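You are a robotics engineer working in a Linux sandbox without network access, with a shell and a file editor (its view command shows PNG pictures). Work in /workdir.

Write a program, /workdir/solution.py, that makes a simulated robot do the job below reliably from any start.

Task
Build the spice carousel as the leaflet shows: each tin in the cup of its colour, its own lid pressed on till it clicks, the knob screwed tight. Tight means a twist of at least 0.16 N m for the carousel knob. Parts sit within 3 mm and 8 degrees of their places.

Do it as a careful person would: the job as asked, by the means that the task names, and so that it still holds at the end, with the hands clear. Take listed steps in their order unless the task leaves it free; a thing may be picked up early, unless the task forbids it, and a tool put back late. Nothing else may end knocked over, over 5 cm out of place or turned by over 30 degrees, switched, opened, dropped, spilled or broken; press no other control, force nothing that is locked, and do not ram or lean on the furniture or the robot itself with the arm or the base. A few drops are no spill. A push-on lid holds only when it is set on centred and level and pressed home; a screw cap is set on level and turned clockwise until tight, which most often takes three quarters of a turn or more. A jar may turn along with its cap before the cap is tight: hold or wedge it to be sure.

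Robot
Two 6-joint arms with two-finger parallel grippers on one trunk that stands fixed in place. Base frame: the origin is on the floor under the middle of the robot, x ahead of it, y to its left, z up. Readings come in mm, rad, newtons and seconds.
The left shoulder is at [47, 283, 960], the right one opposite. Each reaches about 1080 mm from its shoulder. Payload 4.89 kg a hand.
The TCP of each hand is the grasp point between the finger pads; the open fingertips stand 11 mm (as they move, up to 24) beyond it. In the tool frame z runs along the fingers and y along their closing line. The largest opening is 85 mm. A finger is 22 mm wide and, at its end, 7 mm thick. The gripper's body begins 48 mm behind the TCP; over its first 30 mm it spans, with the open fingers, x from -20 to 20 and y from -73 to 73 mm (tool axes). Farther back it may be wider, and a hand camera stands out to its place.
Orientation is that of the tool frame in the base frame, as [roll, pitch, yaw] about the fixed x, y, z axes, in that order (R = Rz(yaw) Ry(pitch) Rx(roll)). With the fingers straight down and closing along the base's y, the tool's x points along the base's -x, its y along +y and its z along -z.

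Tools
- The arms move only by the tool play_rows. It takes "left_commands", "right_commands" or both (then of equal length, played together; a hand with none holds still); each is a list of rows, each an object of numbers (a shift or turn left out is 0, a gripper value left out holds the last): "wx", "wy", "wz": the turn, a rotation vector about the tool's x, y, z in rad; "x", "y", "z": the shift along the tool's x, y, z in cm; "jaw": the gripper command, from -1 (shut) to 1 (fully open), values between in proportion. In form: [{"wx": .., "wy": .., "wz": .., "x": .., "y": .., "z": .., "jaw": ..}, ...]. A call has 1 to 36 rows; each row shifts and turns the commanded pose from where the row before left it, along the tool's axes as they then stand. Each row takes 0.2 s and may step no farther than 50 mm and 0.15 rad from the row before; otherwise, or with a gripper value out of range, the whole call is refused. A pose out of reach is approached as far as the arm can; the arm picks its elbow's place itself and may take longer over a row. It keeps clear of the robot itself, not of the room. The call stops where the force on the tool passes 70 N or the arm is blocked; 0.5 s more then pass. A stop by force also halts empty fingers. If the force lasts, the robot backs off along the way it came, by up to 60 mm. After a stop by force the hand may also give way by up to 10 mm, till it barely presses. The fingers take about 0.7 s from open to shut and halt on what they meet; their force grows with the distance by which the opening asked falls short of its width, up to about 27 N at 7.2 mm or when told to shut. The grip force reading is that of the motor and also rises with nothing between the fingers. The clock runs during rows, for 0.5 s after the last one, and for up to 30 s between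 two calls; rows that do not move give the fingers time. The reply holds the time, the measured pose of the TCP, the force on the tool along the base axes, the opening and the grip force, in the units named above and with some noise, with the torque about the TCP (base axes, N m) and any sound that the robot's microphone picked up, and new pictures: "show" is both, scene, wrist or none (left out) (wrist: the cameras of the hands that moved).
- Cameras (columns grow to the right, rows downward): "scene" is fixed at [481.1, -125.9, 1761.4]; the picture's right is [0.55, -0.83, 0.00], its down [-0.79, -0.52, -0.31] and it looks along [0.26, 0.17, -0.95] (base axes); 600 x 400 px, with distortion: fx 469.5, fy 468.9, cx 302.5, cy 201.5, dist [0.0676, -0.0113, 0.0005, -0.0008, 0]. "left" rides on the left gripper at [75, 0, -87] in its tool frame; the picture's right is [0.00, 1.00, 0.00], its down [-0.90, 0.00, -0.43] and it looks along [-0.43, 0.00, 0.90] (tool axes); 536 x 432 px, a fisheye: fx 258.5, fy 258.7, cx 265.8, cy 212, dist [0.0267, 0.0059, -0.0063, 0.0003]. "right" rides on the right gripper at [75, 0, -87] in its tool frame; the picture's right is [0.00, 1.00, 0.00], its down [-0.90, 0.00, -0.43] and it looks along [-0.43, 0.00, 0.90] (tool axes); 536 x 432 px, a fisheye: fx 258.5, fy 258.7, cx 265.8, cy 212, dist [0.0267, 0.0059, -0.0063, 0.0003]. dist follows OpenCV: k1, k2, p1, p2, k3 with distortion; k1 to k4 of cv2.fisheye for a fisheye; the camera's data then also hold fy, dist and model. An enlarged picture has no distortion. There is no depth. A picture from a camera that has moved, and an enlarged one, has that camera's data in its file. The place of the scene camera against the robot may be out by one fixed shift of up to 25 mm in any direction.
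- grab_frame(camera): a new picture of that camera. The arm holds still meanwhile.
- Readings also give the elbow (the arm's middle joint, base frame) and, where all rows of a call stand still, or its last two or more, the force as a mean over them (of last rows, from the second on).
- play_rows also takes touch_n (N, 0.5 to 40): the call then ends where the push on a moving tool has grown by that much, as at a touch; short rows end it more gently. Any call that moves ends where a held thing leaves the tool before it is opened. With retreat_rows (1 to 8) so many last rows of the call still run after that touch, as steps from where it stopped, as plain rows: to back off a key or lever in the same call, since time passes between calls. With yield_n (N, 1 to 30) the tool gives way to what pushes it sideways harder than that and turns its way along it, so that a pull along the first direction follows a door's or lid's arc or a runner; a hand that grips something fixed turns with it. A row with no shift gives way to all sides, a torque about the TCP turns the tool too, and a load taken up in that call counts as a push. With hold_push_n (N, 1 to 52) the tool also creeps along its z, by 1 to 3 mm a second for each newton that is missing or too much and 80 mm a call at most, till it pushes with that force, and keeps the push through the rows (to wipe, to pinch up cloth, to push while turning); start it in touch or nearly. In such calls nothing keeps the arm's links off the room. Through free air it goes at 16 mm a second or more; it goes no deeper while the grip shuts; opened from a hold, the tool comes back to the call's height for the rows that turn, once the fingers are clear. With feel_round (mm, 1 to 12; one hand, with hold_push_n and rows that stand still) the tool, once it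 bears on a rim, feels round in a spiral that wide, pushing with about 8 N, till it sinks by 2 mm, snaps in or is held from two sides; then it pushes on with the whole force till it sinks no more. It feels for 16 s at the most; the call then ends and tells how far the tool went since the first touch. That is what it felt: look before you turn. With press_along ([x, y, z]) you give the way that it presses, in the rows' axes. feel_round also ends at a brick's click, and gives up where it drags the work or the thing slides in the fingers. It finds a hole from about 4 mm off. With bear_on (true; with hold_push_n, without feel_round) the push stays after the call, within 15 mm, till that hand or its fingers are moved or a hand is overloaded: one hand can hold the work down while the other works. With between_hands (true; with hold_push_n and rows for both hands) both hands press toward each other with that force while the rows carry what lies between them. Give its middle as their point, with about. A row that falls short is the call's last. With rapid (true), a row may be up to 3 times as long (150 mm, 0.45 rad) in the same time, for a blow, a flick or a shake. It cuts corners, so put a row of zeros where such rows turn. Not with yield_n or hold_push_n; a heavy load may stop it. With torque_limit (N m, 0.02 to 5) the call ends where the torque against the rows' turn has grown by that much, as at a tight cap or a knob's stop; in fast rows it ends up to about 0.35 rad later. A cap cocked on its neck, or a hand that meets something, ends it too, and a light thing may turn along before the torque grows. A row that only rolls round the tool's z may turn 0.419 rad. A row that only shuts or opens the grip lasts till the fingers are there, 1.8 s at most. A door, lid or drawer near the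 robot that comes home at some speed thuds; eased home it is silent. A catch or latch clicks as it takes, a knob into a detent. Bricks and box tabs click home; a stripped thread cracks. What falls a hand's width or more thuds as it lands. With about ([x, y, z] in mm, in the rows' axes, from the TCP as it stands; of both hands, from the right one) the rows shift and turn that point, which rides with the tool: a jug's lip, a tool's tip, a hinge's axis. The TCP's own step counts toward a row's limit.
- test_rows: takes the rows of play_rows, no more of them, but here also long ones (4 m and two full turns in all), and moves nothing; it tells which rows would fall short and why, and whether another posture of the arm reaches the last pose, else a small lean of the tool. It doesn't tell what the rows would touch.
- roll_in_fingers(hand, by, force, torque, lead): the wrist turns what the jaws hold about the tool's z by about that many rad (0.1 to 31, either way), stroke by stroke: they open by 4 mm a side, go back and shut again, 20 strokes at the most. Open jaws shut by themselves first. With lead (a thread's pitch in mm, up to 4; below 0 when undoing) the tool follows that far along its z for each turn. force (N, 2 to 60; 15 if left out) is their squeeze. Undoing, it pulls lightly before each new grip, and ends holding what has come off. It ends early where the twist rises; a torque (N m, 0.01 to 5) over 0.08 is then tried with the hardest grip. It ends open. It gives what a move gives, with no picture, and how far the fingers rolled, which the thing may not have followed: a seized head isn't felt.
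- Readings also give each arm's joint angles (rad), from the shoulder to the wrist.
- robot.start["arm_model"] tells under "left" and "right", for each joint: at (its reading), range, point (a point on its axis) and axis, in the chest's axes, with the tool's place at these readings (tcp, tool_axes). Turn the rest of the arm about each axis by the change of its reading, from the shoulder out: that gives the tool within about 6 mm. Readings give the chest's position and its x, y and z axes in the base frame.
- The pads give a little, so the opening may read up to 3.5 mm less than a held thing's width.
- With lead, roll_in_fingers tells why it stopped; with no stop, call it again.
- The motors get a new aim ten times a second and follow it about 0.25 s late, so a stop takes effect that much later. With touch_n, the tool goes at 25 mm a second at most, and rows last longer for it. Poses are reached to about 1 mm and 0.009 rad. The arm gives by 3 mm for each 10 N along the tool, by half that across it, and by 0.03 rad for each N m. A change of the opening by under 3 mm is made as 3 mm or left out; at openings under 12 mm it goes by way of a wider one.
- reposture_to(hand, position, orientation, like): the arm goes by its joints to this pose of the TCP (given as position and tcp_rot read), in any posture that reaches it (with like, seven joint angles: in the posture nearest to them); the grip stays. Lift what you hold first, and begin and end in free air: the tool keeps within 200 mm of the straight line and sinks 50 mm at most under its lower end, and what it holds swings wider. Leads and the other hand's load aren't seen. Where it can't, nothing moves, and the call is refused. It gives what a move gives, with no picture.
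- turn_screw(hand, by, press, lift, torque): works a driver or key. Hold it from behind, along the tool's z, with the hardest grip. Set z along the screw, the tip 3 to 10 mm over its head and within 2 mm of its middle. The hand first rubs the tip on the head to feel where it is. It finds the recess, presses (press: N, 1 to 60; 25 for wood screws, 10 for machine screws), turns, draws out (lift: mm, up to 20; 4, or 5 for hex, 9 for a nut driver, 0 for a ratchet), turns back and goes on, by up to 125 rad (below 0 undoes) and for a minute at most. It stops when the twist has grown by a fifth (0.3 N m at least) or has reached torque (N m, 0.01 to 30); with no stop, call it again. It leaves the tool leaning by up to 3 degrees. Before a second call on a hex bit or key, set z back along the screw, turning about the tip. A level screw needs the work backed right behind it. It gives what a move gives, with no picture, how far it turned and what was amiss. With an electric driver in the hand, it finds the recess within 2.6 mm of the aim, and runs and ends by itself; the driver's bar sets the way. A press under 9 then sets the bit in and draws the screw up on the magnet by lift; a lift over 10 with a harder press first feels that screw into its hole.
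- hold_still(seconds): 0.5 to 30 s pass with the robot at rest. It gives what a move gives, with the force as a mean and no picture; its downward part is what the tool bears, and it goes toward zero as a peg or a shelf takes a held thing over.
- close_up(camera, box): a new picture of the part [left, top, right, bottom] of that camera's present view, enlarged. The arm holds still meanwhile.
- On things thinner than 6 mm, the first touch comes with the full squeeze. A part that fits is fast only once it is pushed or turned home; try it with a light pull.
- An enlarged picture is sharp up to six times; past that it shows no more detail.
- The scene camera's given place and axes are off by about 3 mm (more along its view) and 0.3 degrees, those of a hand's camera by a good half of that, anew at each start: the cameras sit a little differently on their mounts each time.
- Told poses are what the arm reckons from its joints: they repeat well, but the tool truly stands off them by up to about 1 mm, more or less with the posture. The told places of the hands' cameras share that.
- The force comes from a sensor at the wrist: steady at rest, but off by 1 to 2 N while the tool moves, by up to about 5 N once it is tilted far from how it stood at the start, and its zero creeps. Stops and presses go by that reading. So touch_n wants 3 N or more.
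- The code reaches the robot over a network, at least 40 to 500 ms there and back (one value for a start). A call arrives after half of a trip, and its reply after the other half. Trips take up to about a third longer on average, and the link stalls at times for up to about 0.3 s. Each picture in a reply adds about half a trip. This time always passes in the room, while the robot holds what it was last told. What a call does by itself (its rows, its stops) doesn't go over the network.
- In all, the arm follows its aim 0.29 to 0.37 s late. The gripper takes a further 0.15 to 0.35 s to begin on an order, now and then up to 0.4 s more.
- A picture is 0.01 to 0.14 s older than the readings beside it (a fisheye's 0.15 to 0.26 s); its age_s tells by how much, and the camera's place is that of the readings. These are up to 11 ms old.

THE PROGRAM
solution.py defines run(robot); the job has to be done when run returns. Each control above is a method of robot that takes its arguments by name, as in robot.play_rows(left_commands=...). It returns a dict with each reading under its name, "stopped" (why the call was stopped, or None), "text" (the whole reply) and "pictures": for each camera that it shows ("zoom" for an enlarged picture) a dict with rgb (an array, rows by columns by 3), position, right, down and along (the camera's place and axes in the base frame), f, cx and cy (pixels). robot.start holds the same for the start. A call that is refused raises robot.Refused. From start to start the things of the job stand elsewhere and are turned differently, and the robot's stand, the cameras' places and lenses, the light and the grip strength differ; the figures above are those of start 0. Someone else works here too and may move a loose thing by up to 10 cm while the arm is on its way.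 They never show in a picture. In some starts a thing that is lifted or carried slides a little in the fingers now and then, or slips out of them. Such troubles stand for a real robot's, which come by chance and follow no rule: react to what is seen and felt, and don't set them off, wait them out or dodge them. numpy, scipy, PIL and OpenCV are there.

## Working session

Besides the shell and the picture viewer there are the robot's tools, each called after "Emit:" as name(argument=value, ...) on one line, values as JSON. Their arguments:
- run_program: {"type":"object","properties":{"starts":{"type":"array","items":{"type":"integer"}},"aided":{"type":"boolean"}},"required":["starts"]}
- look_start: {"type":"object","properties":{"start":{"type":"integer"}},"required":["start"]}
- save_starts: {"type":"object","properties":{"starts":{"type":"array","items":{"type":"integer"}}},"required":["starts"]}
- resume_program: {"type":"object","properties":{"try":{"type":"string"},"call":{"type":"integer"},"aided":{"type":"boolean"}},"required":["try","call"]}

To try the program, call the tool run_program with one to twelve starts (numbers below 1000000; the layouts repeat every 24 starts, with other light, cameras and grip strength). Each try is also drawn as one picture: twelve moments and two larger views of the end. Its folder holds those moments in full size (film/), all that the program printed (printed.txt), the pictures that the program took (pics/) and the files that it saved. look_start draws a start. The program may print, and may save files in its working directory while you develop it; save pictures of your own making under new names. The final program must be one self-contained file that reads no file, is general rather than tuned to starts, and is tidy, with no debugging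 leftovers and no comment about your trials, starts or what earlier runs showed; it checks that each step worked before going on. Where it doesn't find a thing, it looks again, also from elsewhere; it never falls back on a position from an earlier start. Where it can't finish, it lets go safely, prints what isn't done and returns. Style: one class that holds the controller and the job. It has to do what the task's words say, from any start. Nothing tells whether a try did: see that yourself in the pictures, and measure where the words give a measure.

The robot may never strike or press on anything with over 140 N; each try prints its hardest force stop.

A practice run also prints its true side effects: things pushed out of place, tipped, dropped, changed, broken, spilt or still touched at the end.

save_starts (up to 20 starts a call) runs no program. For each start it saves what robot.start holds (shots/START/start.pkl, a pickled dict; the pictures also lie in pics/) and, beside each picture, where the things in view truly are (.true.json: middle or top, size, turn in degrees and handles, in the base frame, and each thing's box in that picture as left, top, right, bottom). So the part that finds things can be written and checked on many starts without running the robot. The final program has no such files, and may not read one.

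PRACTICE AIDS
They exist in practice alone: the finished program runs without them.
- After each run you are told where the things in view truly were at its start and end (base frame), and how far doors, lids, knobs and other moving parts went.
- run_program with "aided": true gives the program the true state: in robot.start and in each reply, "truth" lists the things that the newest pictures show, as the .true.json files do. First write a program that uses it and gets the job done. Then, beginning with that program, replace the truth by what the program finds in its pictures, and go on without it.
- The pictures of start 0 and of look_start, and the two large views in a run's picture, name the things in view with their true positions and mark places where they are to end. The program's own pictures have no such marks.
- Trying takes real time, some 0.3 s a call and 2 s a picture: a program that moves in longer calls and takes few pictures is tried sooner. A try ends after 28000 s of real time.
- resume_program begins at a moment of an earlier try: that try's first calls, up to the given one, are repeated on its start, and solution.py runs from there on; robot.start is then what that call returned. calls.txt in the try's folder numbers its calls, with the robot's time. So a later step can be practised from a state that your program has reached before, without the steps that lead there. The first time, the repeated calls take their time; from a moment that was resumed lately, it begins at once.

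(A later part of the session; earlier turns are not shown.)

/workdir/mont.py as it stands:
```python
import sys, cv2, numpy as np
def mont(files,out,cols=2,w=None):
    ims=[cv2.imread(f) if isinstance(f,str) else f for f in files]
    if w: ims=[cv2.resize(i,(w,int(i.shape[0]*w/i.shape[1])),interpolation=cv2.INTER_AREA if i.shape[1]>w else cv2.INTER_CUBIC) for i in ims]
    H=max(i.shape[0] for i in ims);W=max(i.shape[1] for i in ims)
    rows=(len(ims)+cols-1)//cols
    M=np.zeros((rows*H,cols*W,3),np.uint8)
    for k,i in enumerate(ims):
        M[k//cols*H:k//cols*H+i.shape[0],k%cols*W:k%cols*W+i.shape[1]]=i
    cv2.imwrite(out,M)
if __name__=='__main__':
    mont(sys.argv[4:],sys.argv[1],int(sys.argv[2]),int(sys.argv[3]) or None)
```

View /workdir/pics/m1.png

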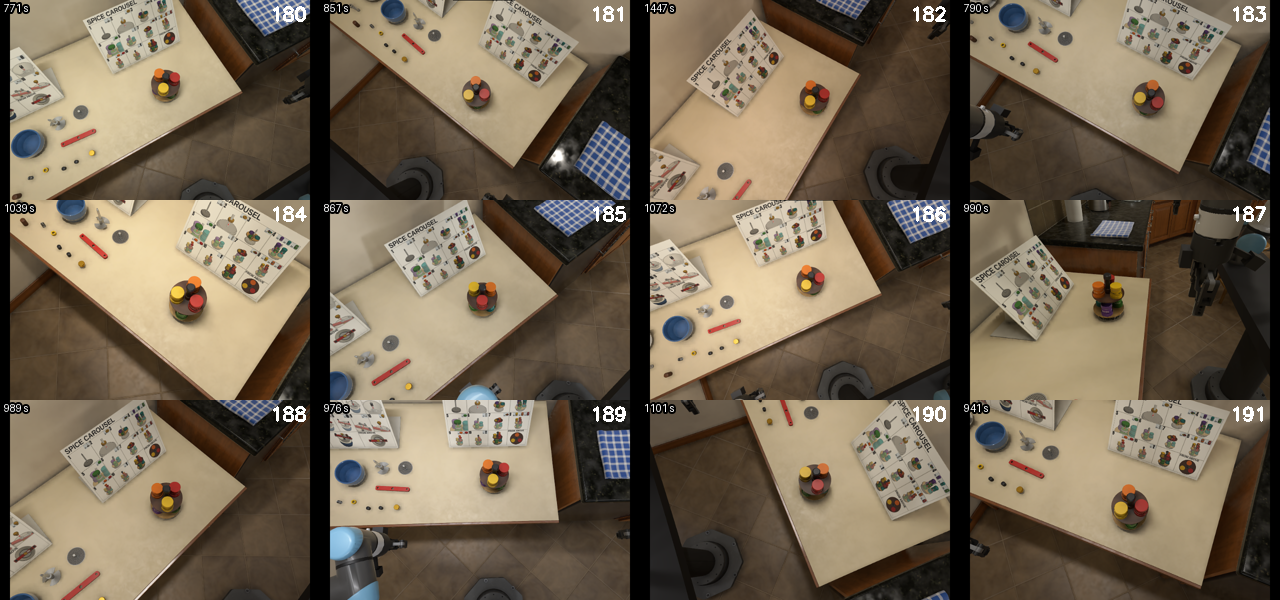

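```bash
cd /workdir && md5sum solution.py /tmp/final_v5.py && wc -l solution.py && ls runs | tail -15 && cat runs/037_start182/printed.txt | head -80
```

```text
fa20d7452c6583769d96e5ed037f083d  solution.py
fa20d7452c6583769d96e5ed037f083d  /tmp/final_v5.py
1580 solution.py
035_start179
036_start172
036_start51
037_start180
037_start181
037_start182
037_start183
037_start184
037_start185
037_start186
037_start187
037_start188
037_start189
037_start190
037_start191
Mishap at the step with the herb deck: the herb deck slipped out of the fingers.
Mishap at the step with the purple tin: the purple tin slipped out of the fingers.
Mishap at the step with the purple tin: the purple tin is not where it was seen.
Mishap at the step with the purple tin: the purple tin is not where it was seen.
Mishap at the step with the green tin: the green tin slipped out of the fingers.
Mishap at the step with the teal tin: the teal tin slipped out of the fingers.
The knob bears a twist of 0.28 N m.
The carousel is built.
```

```bash
cd /workdir && ls runs/037_start182/pics | grep -v json | tr '\n' ' ' | head -c 3000; echo; python3 mont.py /tmp/m182.png 4 400 runs/037_start182/pics/{176,205,216,243,249,256,279,285}_zoom.png; grep -n "ATTEMPTS\|not where" solution.py
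```

```text
000_left.png 000_right.png 000_scene.png 003_zoom.png 004_zoom.png 007_zoom.png 009_zoom.png 013_zoom.png 014_zoom.png 017_zoom.png 019_zoom.png 022_zoom.png 024_zoom.png 037_zoom.png 045_zoom.png 052_zoom.png 056_zoom.png 064_zoom.png 071_zoom.png 075_zoom.png 082_zoom.png 090_zoom.png 095_zoom.png 102_zoom.png 103_zoom.png 106_zoom.png 115_zoom.png 119_zoom.png 128_zoom.png 131_zoom.png 133_zoom.png 138_zoom.png 140_zoom.png 142_zoom.png 144_zoom.png 146_zoom.png 150_zoom.png 152_zoom.png 156_zoom.png 163_zoom.png 164_zoom.png 166_zoom.png 173_zoom.png 176_zoom.png 185_zoom.png 187_zoom.png 189_zoom.png 192_zoom.png 195_zoom.png 197_zoom.png 199_zoom.png 201_zoom.png 205_zoom.png 207_zoom.png 209_zoom.png 211_zoom.png 216_zoom.png 221_zoom.png 223_zoom.png 225_zoom.png 229_zoom.png 231_zoom.png 233_zoom.png 235_zoom.png 238_zoom.png 243_zoom.png 249_zoom.png 256_zoom.png 260_zoom.png 262_zoom.png 264_zoom.png 267_zoom.png 269_zoom.png 271_zoom.png 274_zoom.png 276_zoom.png 279_zoom.png 282_zoom.png 285_zoom.png 293_zoom.png 299_zoom.png 302_zoom.png 308_zoom.png 309_zoom.png 312_zoom.png 318_zoom.png 319_zoom.png 323_zoom.png 334_zoom.png 336_zoom.png 338_zoom.png 342_zoom.png 344_zoom.png 346_zoom.png 348_zoom.png 351_zoom.png 353_zoom.png 355_zoom.png 357_zoom.png 359_zoom.png 363_zoom.png 369_zoom.png 370_zoom.png 372_zoom.png 378_zoom.png 379_zoom.png 383_zoom.png 392_zoom.png 394_zoom.png 396_zoom.png 400_zoom.png 402_zoom.png 404_zoom.png 406_zoom.png 408_zoom.png 412_zoom.png 414_zoom.png 416_zoom.png 418_zoom.png 421_zoom.png 427_zoom.png 434_zoom.png 437_zoom.png 443_zoom.png 444_zoom.png 446_zoom.png 452_zoom.png 453_zoom.png 457_zoom.png 464_zoom.png 465_zoom.png 475_zoom.png 481_zoom.png 482_zoom.png 484_zoom.png 491_zoom.png 494_zoom.png 500_zoom.png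 501_zoom.png 503_zoom.png 509_zoom.png 513_zoom.png 519_zoom.png 520_zoom.png 522_zoom.png 528_zoom.png 529_zoom.png 532_zoom.png 538_zoom.png 539_zoom.png 541_zoom.png 548_zoom.png 549_zoom.png 553_zoom.png 559_zoom.png 560_zoom.png 562_zoom.png 568_zoom.png 569_zoom.png 573_zoom.png 580_zoom.png 581_zoom.png 590_zoom.png 596_zoom.png 597_zoom.png 608_zoom.png 614_zoom.png 620_zoom.png 623_zoom.png 629_zoom.png 635_zoom.png 638_zoom.png 645_zoom.png 646_zoom.png 648_zoom.png 664_zoom.png 
58:ATTEMPTS = 5
846:            raise RuntimeError("the table is not where it was seen")
889:            raise RuntimeError(f"the {part.name} is not where it was seen")
1259:            raise RuntimeError(f"the {part.name} is not where it was seen")
1347:            raise RuntimeError(f"the {support.name} is not where it was left")
1564:        while self.steps_left() and max(failures.values(), default=0) < ATTEMPTS:
```

View /tmp/m182.png

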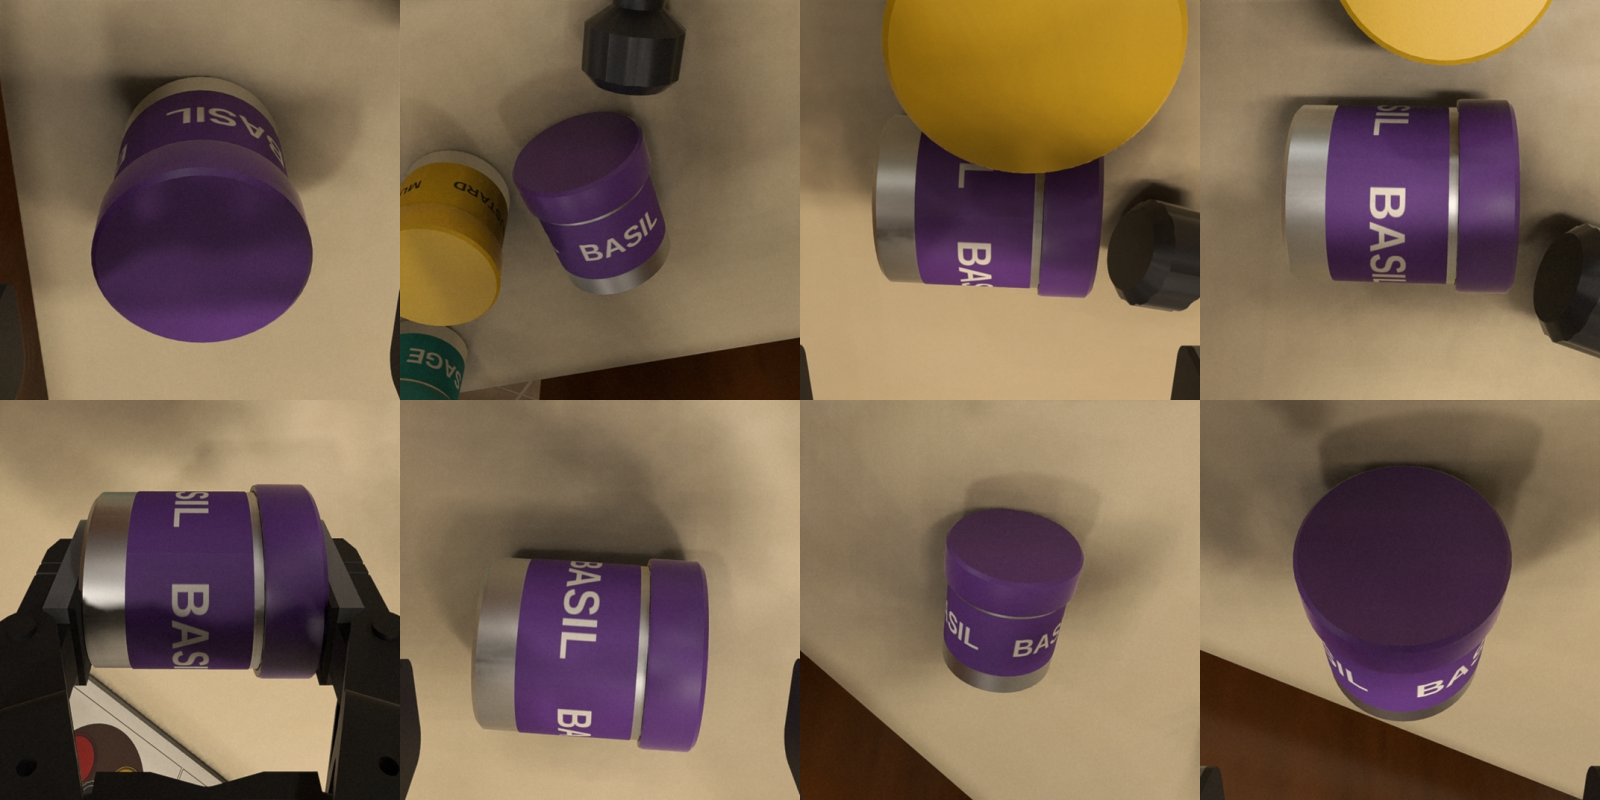

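```bash
cd /workdir && sed -n 860,900p solution.py && echo ... && sed -n 1225,1300p solution.py && echo ... && sed -n 1500,1580p solution.py
```

```text
        """Looks the table over, from other places too if need be, and notes where each part is."""
        begun = self.kit["washer"].seated
        found = {name: part for name, part in self.parts.items() if part.seated and begun}
        for swap in (0, 1):
            views = self.look_around(swap)
            if not self.parts and not swap:
                self.measure_table(views)
            if begun:
                self.find_carousel(views)
            self.recognise(views, found)
            for name, pose in found.items():
                part = self.kit[name]
                if not self.unmoved(pose):
                    part.seated = part.doubted = False
                part.pos, part.rot = pose.pos, pose.rot
                self.parts[name] = part
            if len(found) == len(self.kit):
                break
        if not self.seen:
            self.note_clutter(views)
        self.seen = set(found)

    def locate(self, hand, part):
        """Corrects the pose of a loose part from close by. A poor view counts unless a new survey has overruled one."""
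        found = self.sight(hand, part, 9)
        if found.score > FOUND_SCORE:
            part.pos, part.rot, part.doubted = np.r_[found.pos[:2], part.pos[2]], found.rot, False
        elif not part.doubted:
            part.doubted = True
            raise RuntimeError(f"the {part.name} is not where it was seen")

    # ---- planning ----

    @staticmethod
    def lean(part):
        return np.degrees(np.arccos(np.clip(part.rot[2, 2], -1, 1)))

    def slant(self, part):
        """How far a part's axis is from the vertical, whichever way up it is."""
        return 90 - abs(90 - self.lean(part))

...
        size = self.size(part)
        view = self.snap(hand, self.middle(part), np.hypot(size[0], size[1] / 2) + 12)
        x, y, z = axes.T
        none = np.zeros(3)
        ways = np.array([[*x, *none], [*z, *none], [*y, *none], [*none, *y], [*none, *x], [*none, *part.rot[:, 2]]])
        spin, pivot = 0.03 * (part.kind == "deck"), position + z * (self.tip(hand.gap) - 5)
        kept = self.fit(view, part, ways * np.c_[[0.7, 0.5, 0.3, 0.005, 0.002, spin]], 0, (),
                        self.trial_turns(part.rot[:, 2], 10 if spin else 0, 2), pivot)
        slid = self.fit(view, part, ways * np.c_[[3, 3, 0.3, 0.05, 0.002, spin]], 16, (),
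                        self.trial_turns(y, 20, 4), pivot)
        found = slid if slid.score > kept.score + 0.1 else kept
        if found.score < FAINT_SCORE:
            raise RuntimeError(f"the {part.name} can't be made out in the fingers")
        part.pos, part.rot = found.pos, found.rot
        self.note_grip(hand)
        return found is slid

    # ---- taking and setting down ----

    def grasp(self, part, planner):
        """Closes the fingers on a part as the planner says, asking it again if the part is found elsewhere."""
        for _ in range(4):
            plan = planner()
            if plan.hand is None:
                raise RuntimeError(f"there is no way to take the {part.name}")
            hand, planned, width = plan.hand, self.middle(part), self.width(part, plan.grasp[3])
            self.jaws(hand, width + OPEN_BY)
            self.travel(hand, self.above(hand, plan.grasp))
            self.locate(hand, part)
            yaws = np.concatenate(self.grasp_yaws(part))
            pose = self.grasp_poses(part, [yaws[abs(yaws - plan.grasp[3]).argmin()]], plan.grasp[4])[0]
            if np.linalg.norm(self.middle(part) - planned) < 5 and abs(pose[3] - plan.grasp[3]) < 8:
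                break
        else:
            raise RuntimeError(f"the {part.name} is not where it was seen")
        self.move(hand, self.at_height(pose, hand.pose[2]), self.at_height(pose, min(hand.pose[2], pose[2] + 60)))
        if self.glide(hand, pose, step=5.0, touch_n=7.0) and self.shortfall(hand, pose) > 3:
            raise RuntimeError(f"the fingers met something on their way down to the {part.name}")
        if abs(self.jaws(hand, 0) - width + 1) > 4:
            self.jaws(hand, width + OPEN_BY)
            raise RuntimeError(f"the fingers missed the {part.name}")
        return plan

    def take(self, part, planner):
        """Picks a part up, and lifts it slowly till it is clear of its neighbours. Returns the plan."""
        plan = self.grasp(part, planner)
        hand = plan.hand
        hand.way_back = SimpleNamespace(hand=hand, goal=hand.pose, seat=part.pos, lean=self.lean(part))
        hand.held, part.doubted, self.heard = part, False, ""
        self.note_grip(hand)
        # The closing pads centre the part and set it square between them.
        place, rot = hand.grip
        if not self.endwise(part, hand.pose[3]):
            rot = Rotation.from_rotvec(np.cross(rot[:, 2], rot[:, 2] * [1, 0, 1])).as_matrix() @ rot
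        hand.grip = (np.r_[place[0], -rot[1, 2] * self.size(part)[1] / 2, place[2]], rot)
        self.move(hand, self.above(hand, hand.pose), step=10.0)
        return plan

    def shortfall(self, hand, goal):
        return self.measured(hand.name)[0][2] - goal[2]

    def lower(self, hand, goal):
        """Lowers the held part straight down until it bears. Returns how far above the goal that was."""
        for height, step, force in ((4.0, 5.0, 7.0), (-2.5, 1.3, 5.0)):
            if hand.pose[2] > goal[2] + height:
                stopped = self.glide(hand, self.at_height(hand.pose, goal[2] + height),
                                     step=step, free=False, touch_n=force)
                self.check_hold(hand)
                if stopped:
                    break
        return self.shortfall(hand, goal)

    def feel_in(self, hand):
        """Lets the held part feel round for its hole with a light push."""
        self.call("play_rows", **{hand.name + "_commands": [{}] * 3}, hold_push_n=5.0, feel_round=3.0,
                  press_along=(-hand.aim[1][2]).tolist())
...

    def tighten(self, hand):
        """Turns the knob on in small steps, with a push that keeps the foot still. Returns the twist that it bears."""
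        idle = self.reading(hand, "wrist_torque")[2]
        self.jaws(hand, 0)
        for rows in [[{}] * 4] + [[{"wz": 0.012}]] * 60:
            self.call("play_rows", **{hand.name + "_commands": rows}, hold_push_n=8.0)
            self.resync(hand)
            twist = self.reading(hand, "wrist_torque")[2] - idle
            if twist >= KNOB_TWIST:
                break
        return twist

    def screw_knob(self, knob):
        """Sets the knob on the stud, unless it is found there already, and screws it tight."""
        if self.at_seat(knob, THREAD_LENGTH + 4):
            hand = self.grasp(knob, lambda: self.plan(knob, knob.pos, 0, tilts=(0,))).hand
        else:
            hand, goal = self.bring(knob, (0,))
            if abs(goal[4]) > 3:
                raise RuntimeError("the knob has tilted in the fingers")
            self.ease_down(hand, goal, THREAD_LENGTH + 3)
        hand.held, knob.pos, knob.rot = None, self.seat(knob), np.eye(3)
        try:
            self.run_down(hand)
            twist = self.tighten(hand)
        finally:
            self.let_go(hand)
        if twist < KNOB_TWIST:
            raise RuntimeError("the knob is not tight")
        self.confirm(hand, knob)
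        print(f"The knob bears a twist of {twist:.2f} N m.")

    def steps_left(self):
        """The leaflet's steps that are still to be done, each with its part."""
        steps = [(self.place_foot, "foot")]
        for below, deck in (("washer", "herb deck"), ("spacer", "spice deck")):
            steps += [(self.fit_on, name) for name in (below, deck, *(colour + " tin" for colour in DECKS[deck]))]
            steps += [(self.press_lid, colour + " lid") for colour in DECKS[deck] if colour in OPEN_TINS]
        steps.append((self.screw_knob, "knob"))
        return [(step, self.kit[name]) for step, name in steps if not self.kit[name].seated]

    def work(self):
        """Looks the table over and does the steps that are left."""
        self.survey()
        for step, part in self.steps_left():
            if part.name not in self.seen:
                raise RuntimeError(f"the {part.name} is nowhere to be seen")
            step(part)

    def free_hand(self):
        """Lifts the working hand clear and puts back what it still holds, or else puts that down where it is."""
        hand = self.active
        with suppress(*self.mishaps):
            self.move(hand, self.above(hand, hand.pose), step=15.0)
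            if hand.held is not None:
                self.set_down(hand.way_back)
        if hand.held is not None:
            self.lower(hand, hand.pose - [0, 0, self.lowest(hand.held) - self.table, 0, 0])
            self.let_go(hand)

    def build(self):
        """Does the whole job, going on afresh after each mishap, and says how it ended."""
        failures = Counter()
        while self.steps_left() and max(failures.values(), default=0) < ATTEMPTS:
            try:
                self.work()
            except self.mishaps as mishap:
                name = self.steps_left()[0][1].name
                failures[name] += 1
                print(f"Mishap at the step with the {name}: {mishap}.")
                with suppress(*self.mishaps):
                    self.free_hand()
        with suppress(*self.mishaps):
            self.travel(self.active, self.active.home)
        left = [part.name for _, part in self.steps_left()]
        print("Not fitted: " + ", ".join(left) + "." if left else "The carousel is built.")


def run(robot):
    CarouselBuilder(robot).build()
```

```bash
cd /workdir && sed -n 1,420p solution.py
```

```text
"""Builds the spice carousel in the leaflet's order, guided by the hand cameras and the force readings.

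Lengths are in mm and angles in degrees. A hand pose is [x, y, z, yaw, tilt]: the jaws always close level,
yaw is the heading away from the hand's camera, and a positive tilt swings the fingers towards that heading.
A part's origin is the middle of its underside and its z axis is the axis that it is turned about.
"""
from collections import Counter
from contextlib import suppress
from itertools import product
from operator import attrgetter
from types import SimpleNamespace

import cv2
import numpy as np
from scipy.spatial.transform import Rotation

UP = np.array([0.0, 0.0, 1.0])
SIDE = {"left": 1, "right": -1}

# The arm: stretched length, sideways offset of the wrist, last link and tool.
ARM_LENGTH, WRIST_OFFSET, WRIST_LINK, TOOL_LENGTH = 817.0, 134.0, 100.0, 242.0
# How far the fingertips stand beyond the TCP, by opening.
TIP_BY_GAP = ([0, 25, 35, 45, 60, 72, 85.3], [24.3, 23.9, 23.0, 21.7, 18.9, 15.6, 11.0])
# Edges of an open finger pad in the tool frame, with y counted from the pad's face.
PAD_EDGES = [((-11, 0.25, -24), (-11, 0.25, 6)), ((-7, 0.25, 11), (7, 0.25, 11)), ((9.8, 1, 9.3), (9.8, 6, 9.3)),
             ((11, 6.95, -24), (11, 6.95, 6)), ((11, 1.8, -24), (11, 1.8, 6)), ((11, 2.5, -26.6), (11, 6.2, -26.6)),
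             ((-11, 0.7, -26.6), (-11, 3.2, -26.6))]

# Half sections (radius, height) of the turned shapes.
PROFILES = {
    "foot": [(0, 0), (55.8, 0), (56, 12), (50, 18), (6, 18), (6, 137), (4, 138.5), (4, 150), (3, 152), (0, 152)],
    "washer": [(6.9, 0), (15.6, 0), (15.75, 9), (7.3, 9)],
    "spacer": [(6.6, 0), (10, 0), (9.9, 50), (7.4, 50), (6.7, 48.7)],
    "open tin": [(0, 0), (20.8, 0), (21.5, 10), (21.5, 36.3), (20.4, 39), (20.3, 46.5), (18.9, 48), (0, 48)],
    "closed tin": [(0, 0), (20.6, 0), (21.5, 10), (21.5, 39.5), (23.4, 39.6), (23.5, 51.7), (0, 51.7)],
    "lid": [(0, 10), (21, 10), (21, 0), (23.3, 0), (23.5, 12.7), (0, 12.7)],
    "deck": [(6.8, 0), (68.8, 0), (68.9, 6.3), (13, 6.1), (13, 29.7), (7.1, 30)],
    "cup": [(0, 5.8), (25.1, 6.1), (25.3, 20.5), (23.7, 20.5), (22.5, 6.4), (0, 6.4)],
    "knob": [(0, 0), (11, 0), (7.9, 40), (15.9, 46), (15.9, 60), (12, 64), (0, 64)],
}
CUP_CIRCLE, CUP_FLOOR, CUP_RIM = 42.0, 6.0, 20.5

# Each deck's cups, counter-clockwise from above; cups of the same index stand opposite each other.
DECKS = {"herb deck": ("purple", "green", "teal"), "spice deck": ("red", "orange", "yellow")}
HUES = {"red": -6, "orange": 22, "yellow": 49, "green": 122, "teal": 194, "purple": 257}
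OPEN_TINS = ("green", "orange", "red")
# The kind and the colour of each part.
KIT = {"foot": ("foot", "grey"), "washer": ("washer", "yellow"), "spacer": ("spacer", "grey"),
       "knob": ("knob", "black"), **{name: ("deck", None) for name in DECKS},
       **{f"{colour} tin": ("open tin" if colour in OPEN_TINS else "closed tin", colour) for colour in HUES},
       **{f"{colour} lid": ("lid", colour) for colour in OPEN_TINS}}
# Heights over the table at which the parts on the post come to rest.
LEVELS = {"foot": 0.0, "washer": 18.0, "herb deck": 27.0, "spacer": 57.0, "spice deck": 107.0, "knob": 137.0}
POST_TOP, LID_SEAT = 152.0, 39.0
# The knob's thread: how high the knob rests on it before it is turned, its pitch, and the twist to be given (N m).
THREAD_LENGTH, THREAD_PITCH, KNOB_TWIST = 9.5, 1.5, 0.26
# How often a step is tried before the job is given up.
ATTEMPTS = 5

# For a standing part: its width between the pads, the height of the fingertips over its underside,
# and how much of that depth of grip may be given up to a tilt.
GRIPS = {"foot": (12.0, 110.0, 8.0), "washer": (31.5, 0.5, 0.7), "deck": (26.0, 21.0, 0.8),
         "spacer": (20.0, 35.0, 5.0), "open tin": (43.0, 20.0, 5.0), "closed tin": (47.0, 33.0, 5.0),
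         "lid": (47.0, 1.0, 1.5), "knob": (32.0, 42.0, 4.0)}
# For a lying part: where along its axis it is taken.
LYING_GRIPS = {"knob": 53.0, "spacer": 38.0, "open tin": 29.0, "closed tin": 45.0, "lid": 6.0, "washer": 4.5,
               "deck": 22.0, "foot": 40.0}
# How much wider than a part the jaws open to take it and to leave it.
OPEN_BY, RELEASE_BY = 24.0, 16.0
# The tilts and yaws of the hand that the planner chooses from.
TILTS = (0, 8, -8, 16, -16, 24, -24, 30, -30, 35, -35, 40, -40, 45, -45)
YAWS = np.arange(-220.0, 221.0, 10.0)
# The tallest loose part, the room that is kept over things, and the height allowed for furniture beside the table.
LOOSE_HEIGHT, HEADROOM, FURNITURE_HEIGHT = 52.0, 18.0, 178.0
# The size of the wrist's housings, and how far they keep from the place where the other hand waits.
HOUSING_RADIUS, PARKING_RADIUS = 65.0, 190.0

# The places in front of the robot that are searched, and how far the table's tint and shade may vary (log units).
MAP_PITCH = 3.0
WORKSPACE = np.stack(np.meshgrid(np.arange(480, 1160, MAP_PITCH), np.arange(-520, 700, MAP_PITCH)), -1)
TABLE_TINT_RANGE, TABLE_SHADE_RANGE = 0.085, 0.75
# The hands look down from these places across the workspace, in turn from near and from far: (x, tilt, x looked at).
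STATIONS = (-100, -225, -350, 25, 150, 275, 400, 525)
VANTAGES = ((700, 0, 750), (800, 12, 880))

# The radii at which each kind shows on the map of the table.
BLOB_RADII = {"foot": (45, 70), "deck": (55, 90), "washer": (10, 26), "spacer": (7, 22), "knob": (11, 28),
              "lid": (12, 38), "open tin": (12, 38), "closed tin": (12, 38)}
# Scores are given as shares of what a clear view of each kind yields; speckled and black parts show their edges badly.
CLEAR_SCORES = dict.fromkeys(PROFILES, 0.85) | {"foot": 0.55, "knob": 0.65, "spacer": 0.8}
SURE_SCORE, LIKELY_SCORE, FOUND_SCORE, FAINT_SCORE = 0.82, 0.68, 0.62, 0.45
SCORE = attrgetter("score")
# How far the axis of a lying part is from the vertical.
LYING_TILTS = {"knob": 84.0, "spacer": 90.0, "open tin": 90.0, "closed tin": 87.0}

# The least slope of brightness that counts as an edge, and the steps at which a line of sight is tested.
EDGE_SLOPE = 2.5
RAY_STEPS = np.geomspace(0.5, 220, 80)


class CarouselBuilder:
    """The controller of both arms and the job that they do."""

    def __init__(self, robot):
        self.robot = robot
        self.state = dict(robot.start)
        # Until it is measured, the table is taken to be as high as the start pose allows.
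        self.table = self.state["right_position"][2] - 200
        self.heard = ""
        self.mishaps = (RuntimeError, ValueError, LookupError, cv2.error, robot.Refused)
        self.kit = {name: SimpleNamespace(name=name, kind=kind, colour=colour, pos=None, rot=np.eye(3), seated=False,
                                          doubted=False)
                    for name, (kind, colour) in KIT.items()}
        self.parts = {}
        self.seen = set()
        self.white = np.ones(3)
        self.clutter = np.zeros((0, 5))
        self.ground = None
        self.sections = {kind: self.section_mask(profile) for kind, profile in PROFILES.items()}
        self.hands = {}
        for name, side in SIDE.items():
            position, axes = self.measured(name)
            picture = robot.start["pictures"][name]
            self.hands[name] = SimpleNamespace(
                name=name, side=side, lens=picture, held=None, grip=None, gap=85.0, way_back=None, calibration=0.0,
                base=np.add(self.state["chest position"], robot.start["arm_model"][name]["point"][0]),
                aim=(position, axes), aim_trust=1, pose=np.r_[position, 0.0, 0.0],
                home=np.array([470.0, side * 400.0, position[2], 0.0, 0.0]),
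                camera_at=axes.T @ (picture["position"] - position),
                camera_axes=np.array([picture[key] for key in ("right", "down", "along")]) @ axes,
                camera_shift=np.zeros(3), camera_turn=np.eye(3))
        self.active = self.hands["left"]

    # ---- geometry of the robot ----

    @staticmethod
    def turn(axis, degrees):
        return Rotation.from_rotvec(np.asarray(axis, float) * np.radians(degrees)).as_matrix()

    @staticmethod
    def wrapped(degrees):
        return (degrees + 180) % 360 - 180

    @staticmethod
    def frame(pose):
        """The tool's axes, as columns, at one hand pose or an array of them."""
        yaw, tilt = np.radians(pose[..., 3]), np.radians(pose[..., 4:5])
        ahead = np.stack([np.cos(yaw), np.sin(yaw), 0 * yaw], -1)
        across = np.stack([-np.sin(yaw), np.cos(yaw), 0 * yaw], -1)
        sine, cosine = np.sin(tilt), np.cos(tilt)
        return np.stack([-cosine * ahead - sine * UP, across, sine * ahead - cosine * UP], -1)

    def posture(self, hand, poses):
        """For each pose: the reach that the arm has to spare, and the middles of its wrist housings."""
        axes = self.frame(poses)
        wrist = poses[:, :3] - TOOL_LENGTH * axes[:, :, 2]
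        out = wrist - hand.base
        heading = np.arctan2(out[:, 1], out[:, 0])
        heading += hand.side * np.arcsin(np.minimum(WRIST_OFFSET / np.hypot(out[:, 0], out[:, 1]), 1))
        ahead = np.c_[np.cos(heading), np.sin(heading), 0 * heading]
        across = np.cross(UP, ahead)
        link = np.cross(axes[:, :, 2], across)
        link /= np.linalg.norm(link, axis=1, keepdims=True)
        knuckle = wrist - WRIST_LINK * link
        spare = ARM_LENGTH - np.hypot(((knuckle - hand.base) * ahead).sum(1), knuckle[:, 2] - hand.base[2])
        roll = np.degrees(np.arctan2((link * axes[:, :, 1]).sum(1), -(link * axes[:, :, 0]).sum(1)))
        wound = np.maximum(abs(roll), abs(poses[:, 3] - np.degrees(heading))) > 166
        housings = np.stack([wrist, knuckle, knuckle + hand.side * 130 * across], 1)
        return np.where(wound, -1000.0, spare), housings

    @staticmethod
    def tip(gap):
        return float(np.interp(gap, *TIP_BY_GAP))

    def hand_boxes(self, gap):
        """Boxes (low corner, high corner) in the tool frame that cover the hand; the camera's come last."""
        half, tip = gap / 2, self.tip(gap)
        finger = [((-11, half, tip - 37.5), (11, half + 7.5, tip)),
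                  ((-9, half + 7, tip - 45), (9, half + 13.5, tip - 6)),
                  ((-15, half + 1, tip - 56), (15, half + 32, tip - 39)),
                  ((-15, half + 12, -92), (15, 62 + 0.15 * gap, tip - 54)),
                  ((-20, max(0.55 * half, 11), -62), (20, half + 12, tip - 50))]
        mirrored = [((low[0], -high[1], low[2]), (high[0], -low[1], high[2])) for low, high in finger]
        body = [((-20, -28, -62), (20, 28, -48)), ((-20, -42, -100), (20, 42, -62)), ((-38, -38, -200), (38, 38, -97)),
                ((-55, -17, -122), (-31, 17, -81)), ((38, -6, -126), (70, 6, -102)),
                ((62, -16, -112), (86, 16, -82)), ((72, -16, -118), (98, 16, -97))]
        return np.array(finger + mirrored + body, float)

    def hand_points(self, gap):
        """Points on the hand's skin, in the tool frame."""
        points = []
        for low, high in self.hand_boxes(gap):
            counts = 2 * np.ceil((high - low) / np.interp(high[2], [-95, 0], [42, 16])).astype(int) + 1
            grid = np.stack(np.meshgrid(*map(np.linspace, low, high, counts)), -1).reshape(-1, 3)
            points.append(grid[((grid == low) | (grid == high)).any(1)])
        return np.concatenate(points)

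    # ---- commands ----

    def call(self, control, **arguments):
        reply = getattr(self.robot, control)(**arguments)
        self.state.update(reply)
        self.heard += " ".join(line for line in reply["text"].splitlines() if line.startswith("heard"))
        return reply

    def measured(self, name):
        return (np.array(self.state[name + "_position"], float),
                Rotation.from_euler("xyz", self.state[name + "_tcp_rot"]).as_matrix())

    def reading(self, hand, what):
        return np.array(self.state[f"{hand.name}_{what}"], float)

    def resync(self, hand):
        """Takes the measured pose as the commanded one, after a call that chose its own end."""
        position, axes = hand.aim = self.measured(hand.name)
        hand.aim_trust = 0
        yaw = np.degrees(np.arctan2(-axes[0, 1], axes[1, 1]))
        joints = np.degrees(self.reading(hand, "joint angles"))
        yaw += 360 * np.round((hand.side * (joints[6] - joints[0]) - yaw) / 360)
        hand.pose = np.r_[position, yaw, np.degrees(np.arctan2(-axes[2, 0], -axes[2, 2]))]

    def glide(self, hand, *waypoints, step=35.0, free=True, **options):
        """Moves straight through the waypoints. Returns why it was stopped, or None."""
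        poses, last, way = [], hand.pose, np.zeros(5)
        for goal in waypoints:
            change = goal - last
            size = max(np.linalg.norm(change[:3]) / step, np.hypot(*change[3:]) / 7.5)
            if size < 0.002:
                continue
            if poses and way @ change < 0.6 * np.linalg.norm(way) * np.linalg.norm(change):
                poses.append(last)
            poses += list(np.linspace(last, goal, int(np.ceil(size)) + 1)[1:])
            last, way = goal, change
        poses.append(last)
        position, axes = hand.aim
        rows = []
        for pose in poses:
            shift = axes.T @ (pose[:3] - position) / 10
            twist = Rotation.from_matrix(axes.T @ self.frame(pose)).as_rotvec()
            rows.append(dict(zip(("x", "y", "z", "wx", "wy", "wz"), map(float, np.round(np.r_[shift, twist], 6)))))
            position, axes = pose[:3], self.frame(pose)
        for first in range(0, len(rows), 36):
            reply = self.call("play_rows", **{hand.name + "_commands": rows[first:first + 36]}, **options)
            hand.pose = poses[min(first + 35, len(poses) - 1)].copy()
            if reply["stopped"] or "out of reach" in reply["text"]:
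                self.resync(hand)
                return reply["stopped"] or "out of reach"
        hand.aim = (position, axes)
        if free:
            # The joints stick a little, so each reading only nudges the estimate of the commanded pose.
            true_position, true_axes = self.measured(hand.name)
            gain = 1.0 if np.linalg.norm(true_position - position) > 2.5 else max(1 / (hand.aim_trust + 1), 0.3)
            hand.aim_trust += 1
            twist = Rotation.from_matrix(axes.T @ true_axes).as_rotvec()
            hand.aim = (position + gain * (true_position - position),
                        axes @ Rotation.from_rotvec(gain * twist).as_matrix())
        return None

    def jaws(self, hand, gap):
        """Drives the jaws towards an opening and returns the one that they reach."""
        self.call("play_rows", **{hand.name + "_commands": [{"jaw": float(np.clip(gap / 42.5 - 1, -1, 1))}]})
        hand.gap = float(self.reading(hand, "finger_gap"))
        return hand.gap

    # ---- pictures ----

    def snap(self, hand, point, radius):
        """An enlarged picture of the ball of that radius round a point, from the hand's camera."""
        position, axes = self.measured(hand.name)
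        lens = hand.lens
        ray = hand.camera_axes @ (axes.T @ (point - position) - hand.camera_at)
        off_axis = np.hypot(*ray[:2]) + 1e-9
        middle = np.array([lens["cx"], lens["cy"]]) + lens["f"] * np.arctan2(off_axis, ray[2]) * ray[:2] / off_axis
        size = np.array(lens["rgb"].shape[1::-1])
        half = np.clip(lens["f"] * np.arctan(radius / np.linalg.norm(ray)), 36, size[1] / 2)
        middle = np.clip(middle, half, size - half)
        box = [int(round(edge)) for edge in np.r_[middle - half, middle + half]]
        picture = self.robot.close_up(camera=hand.name, box=box)["pictures"]["zoom"]
        looks = np.array([picture[key] for key in ("right", "down", "along")])
        return SimpleNamespace(
            rgb=picture["rgb"], f=picture["f"], centre=np.array([picture["cx"], picture["cy"]]), slopes={},
            origin=picture["position"] + axes @ hand.camera_shift, axes=looks @ axes @ hand.camera_turn.T @ axes.T,
            tool=(position, axes), boxes=self.hand_boxes(hand.gap)[:-3])

    @staticmethod
    def project(view, points):
        rays = (points - view.origin) @ view.axes.T
        return view.centre + view.f * rays[..., :2] / np.maximum(rays[..., 2:], 1e-3)

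    @staticmethod
    def sample(image, pixels):
        pixels = pixels.astype(np.float32)
        return cv2.remap(image, pixels[..., 0], pixels[..., 1], cv2.INTER_LINEAR)

    @staticmethod
    def edge_field(image, blur):
        """The colour structure tensor of an image as (energy, cos 2a, sin 2a); a is the direction across the edge."""
        smooth = cv2.GaussianBlur(np.sqrt(image.astype(np.float32) + 12) * 22, (0, 0), blur)
        dx, dy = (cv2.Sobel(smooth, -1, *order) * (blur / 8) for order in ((1, 0), (0, 1)))
        return np.stack([(dx * dx + dy * dy).sum(2), (dx * dx - dy * dy).sum(2), 2 * (dx * dy).sum(2)], -1)

    def across(self, view, blur, pixels, normals):
        """At pixels (n x m) along n normals: the slope across the edge, and how well an edge there agrees (-1 to 1)."""
        if blur not in view.slopes:
            view.slopes[blur] = self.edge_field(view.rgb, blur)
        field = self.sample(view.slopes[blur], pixels)
        nx, ny = normals[:, :1], normals[:, 1:]
        lean = field[..., 1] * (nx * nx - ny * ny) + field[..., 2] * 2 * nx * ny
        return np.sqrt(np.maximum(field[..., 0] + lean, 0) / 2), lean / (field[..., 0] + EDGE_SLOPE ** 2)

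    def normals(self, view, points, tangents):
        pixels = self.project(view, points)
        along = self.project(view, points + 0.1 * tangents) - pixels
        return pixels, along[:, ::-1] * [-1, 1] / (np.linalg.norm(along, axis=1, keepdims=True) + 1e-9)

    def nearest_edges(self, view, pixels, normals, reach):
        """How far along each normal the likeliest edge within reach lies, and its weight."""
        steps = np.arange(-np.ceil(reach) - 0.5, np.ceil(reach) + 0.6, 0.5)
        slope, _ = self.across(view, 1.0, pixels[:, None] + normals[:, None] * steps[:, None], normals)
        inner = slope[:, 1:-1]
        merit = ((inner >= slope[:, :-2]) & (inner > slope[:, 2:])) * inner * np.exp(-(steps[1:-1] / reach) ** 2)
        best, each = merit.argmax(1) + 1, np.arange(len(pixels))
        before, peak, after = (slope[each, best + k] for k in (-1, 0, 1))
        offset = steps[best] + 0.25 * (before - after) / np.minimum(before - 2 * peak + after, -1e-6)
        weight = (merit.max(1) > 0) * peak ** 2 / (peak ** 2 + 9 * EDGE_SLOPE ** 2) / (1 + (2.5 * offset / reach) ** 2)
        return np.where(weight > 0, offset, 0), weight

    # ---- fitting shapes to pictures ----

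    @staticmethod
    def section_mask(profile):
        """How deep inside a turned shape each point of its half section lies, at five points to the mm."""
        mask = np.zeros((800, 400), np.uint8)
        cv2.fillPoly(mask, [np.round((np.array(profile) + [0, 1]) * 5).astype(np.int32)], 1)
        axis = mask[:, 0].copy()
        mask = cv2.erode(mask, np.ones((3, 3), np.uint8))
        mask[:, 0] = axis
        return cv2.distanceTransform(mask, cv2.DIST_L2, 5) / 5

    def depth_in(self, kind, points):
        rows = np.clip(points[..., 2] * 5 + 5.5, 0, 799).astype(int)
        columns = np.minimum(np.hypot(points[..., 0], points[..., 1]) * 5 + 0.5, 399).astype(int)
        return self.sections[kind][rows, columns]

    @staticmethod
    def cup_offset(index):
        angle = np.radians(120 * index)
        return CUP_CIRCLE * np.array([np.cos(angle), np.sin(angle), 0])

    def solids(self, part):
        """The turned shapes that a part consists of, each with its offset."""
        cups = [("cup", self.cup_offset(index)) for index in range(3)] if part.kind == "deck" else []
        return [(part.kind, np.zeros(3))] + cups

    def hidden(self, view, points, blockers):
        """Which points are outside the picture or behind the hand or one of the blockers."""
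        pixels = self.project(view, points)
        hidden = ((pixels < 4) | (pixels > np.array(view.rgb.shape[1::-1]) - 5)).any(1)
        rays = view.origin - points
        position, axes = view.tool
        start, way = ((points - position) @ axes)[:, None], (rays @ axes)[:, None] + 1e-9
        low, high = (view.boxes[:, 0] - 0.7 - start) / way, (view.boxes[:, 1] + 0.7 - start) / way
        hidden |= (np.maximum(np.minimum(low, high).max(2), 0) < np.maximum(low, high).min(2)).any(1)
        rays /= np.linalg.norm(rays, axis=1, keepdims=True)
        for part in blockers:
            for kind, offset in self.solids(part):
                size = np.max(PROFILES[kind], 0)
                start, way = (points - part.pos) @ part.rot - offset, rays @ part.rot
                miss = np.linalg.norm(np.cross(start - UP * size[1] / 2, way), axis=1)
                near = np.flatnonzero(~hidden & (miss < np.hypot(size[0], size[1] / 2) + 1))
                hidden[near] = self.depth_in(kind, start[near, None] + way[near, None] * RAY_STEPS[:, None]).any(1)
        return hidden

    def contour(self, view, part, blockers, spacing):
        """Points and tangents, in the part's frame, of those of its edges and outlines that the view shows."""
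        points, tangents = [], []
        for kind, offset in self.solids(part):
            eye = (view.origin - part.pos) @ part.rot - offset
            profile = PROFILES[kind]
            for (r0, z0), (r1, z1) in zip(profile, profile[1:] + profile[:1]):
                if r0 == 0:
                    continue
                angles = np.linspace(0, 2 * np.pi, int(np.clip(2 * np.pi * r0 / spacing, 16, 150)), endpoint=False)
                points.append(offset + np.c_[r0 * np.cos(angles), r0 * np.sin(angles), z0 + 0 * angles])
                tangents.append(np.c_[-np.sin(angles), np.cos(angles), 0 * angles])
                if z1 - z0 <= 4:
                    continue
                grazing = (r0 + (r1 - r0) / (z1 - z0) * (eye[2] - z0)) / (np.hypot(*eye[:2]) + 1e-9)
                if abs(grazing) < 0.95:
                    for angle in np.arctan2(eye[1], eye[0]) + np.array([-1, 1]) * np.arccos(grazing):
                        ends = np.array([[r * np.cos(angle), r * np.sin(angle), z] for r, z in ((r0, z0), (r1, z1))])
                        line = np.linspace(*ends, int((z1 - z0) / spacing / 1.5) + 3)[1:-1]
                        points.append(offset + line)
                        tangents.append(np.tile((ends[1] - ends[0]) / np.hypot(r1 - r0, z1 - z0), (len(line), 1)))
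        points, tangents = np.concatenate(points), np.concatenate(tangents)
        seen = ~self.hidden(view, points @ part.rot.T + part.pos, [part] + blockers)
        return points[seen], tangents[seen]

    @staticmethod
    def copied(part, pos, rot):
        """A copy of the part at another pose."""
        return SimpleNamespace(**{**vars(part), "pos": pos, "rot": rot})

    def moved(self, part, twist, pivot):
        """A copy of the part, shifted by twist[:3] and turned about the pivot by the rotation vector twist[3:]."""
        turn = Rotation.from_rotvec(twist[3:]).as_matrix()
        return self.copied(part, pivot + turn @ (part.pos - pivot) + twist[:3], turn @ part.rot)

    def align(self, views, edges, body, freedoms, pivot, reaches):
        """Fits the pose of a body to the pictures' edges; edges(view, body) gives the points and tangents in its frame.

        Each row of freedoms is a twist that the body may make, scaled to the size that is to be expected.
        """
        amounts = np.zeros(len(freedoms))
        for index, reach in enumerate(reaches):
            now = self.moved(body, amounts @ freedoms, pivot)
            if index % 3 == 0:
                outlines = [(view, *edges(view, now)) for view in views]
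            stiffness, pull = np.eye(len(amounts)), -amounts
            for view, local, directions in outlines:
```

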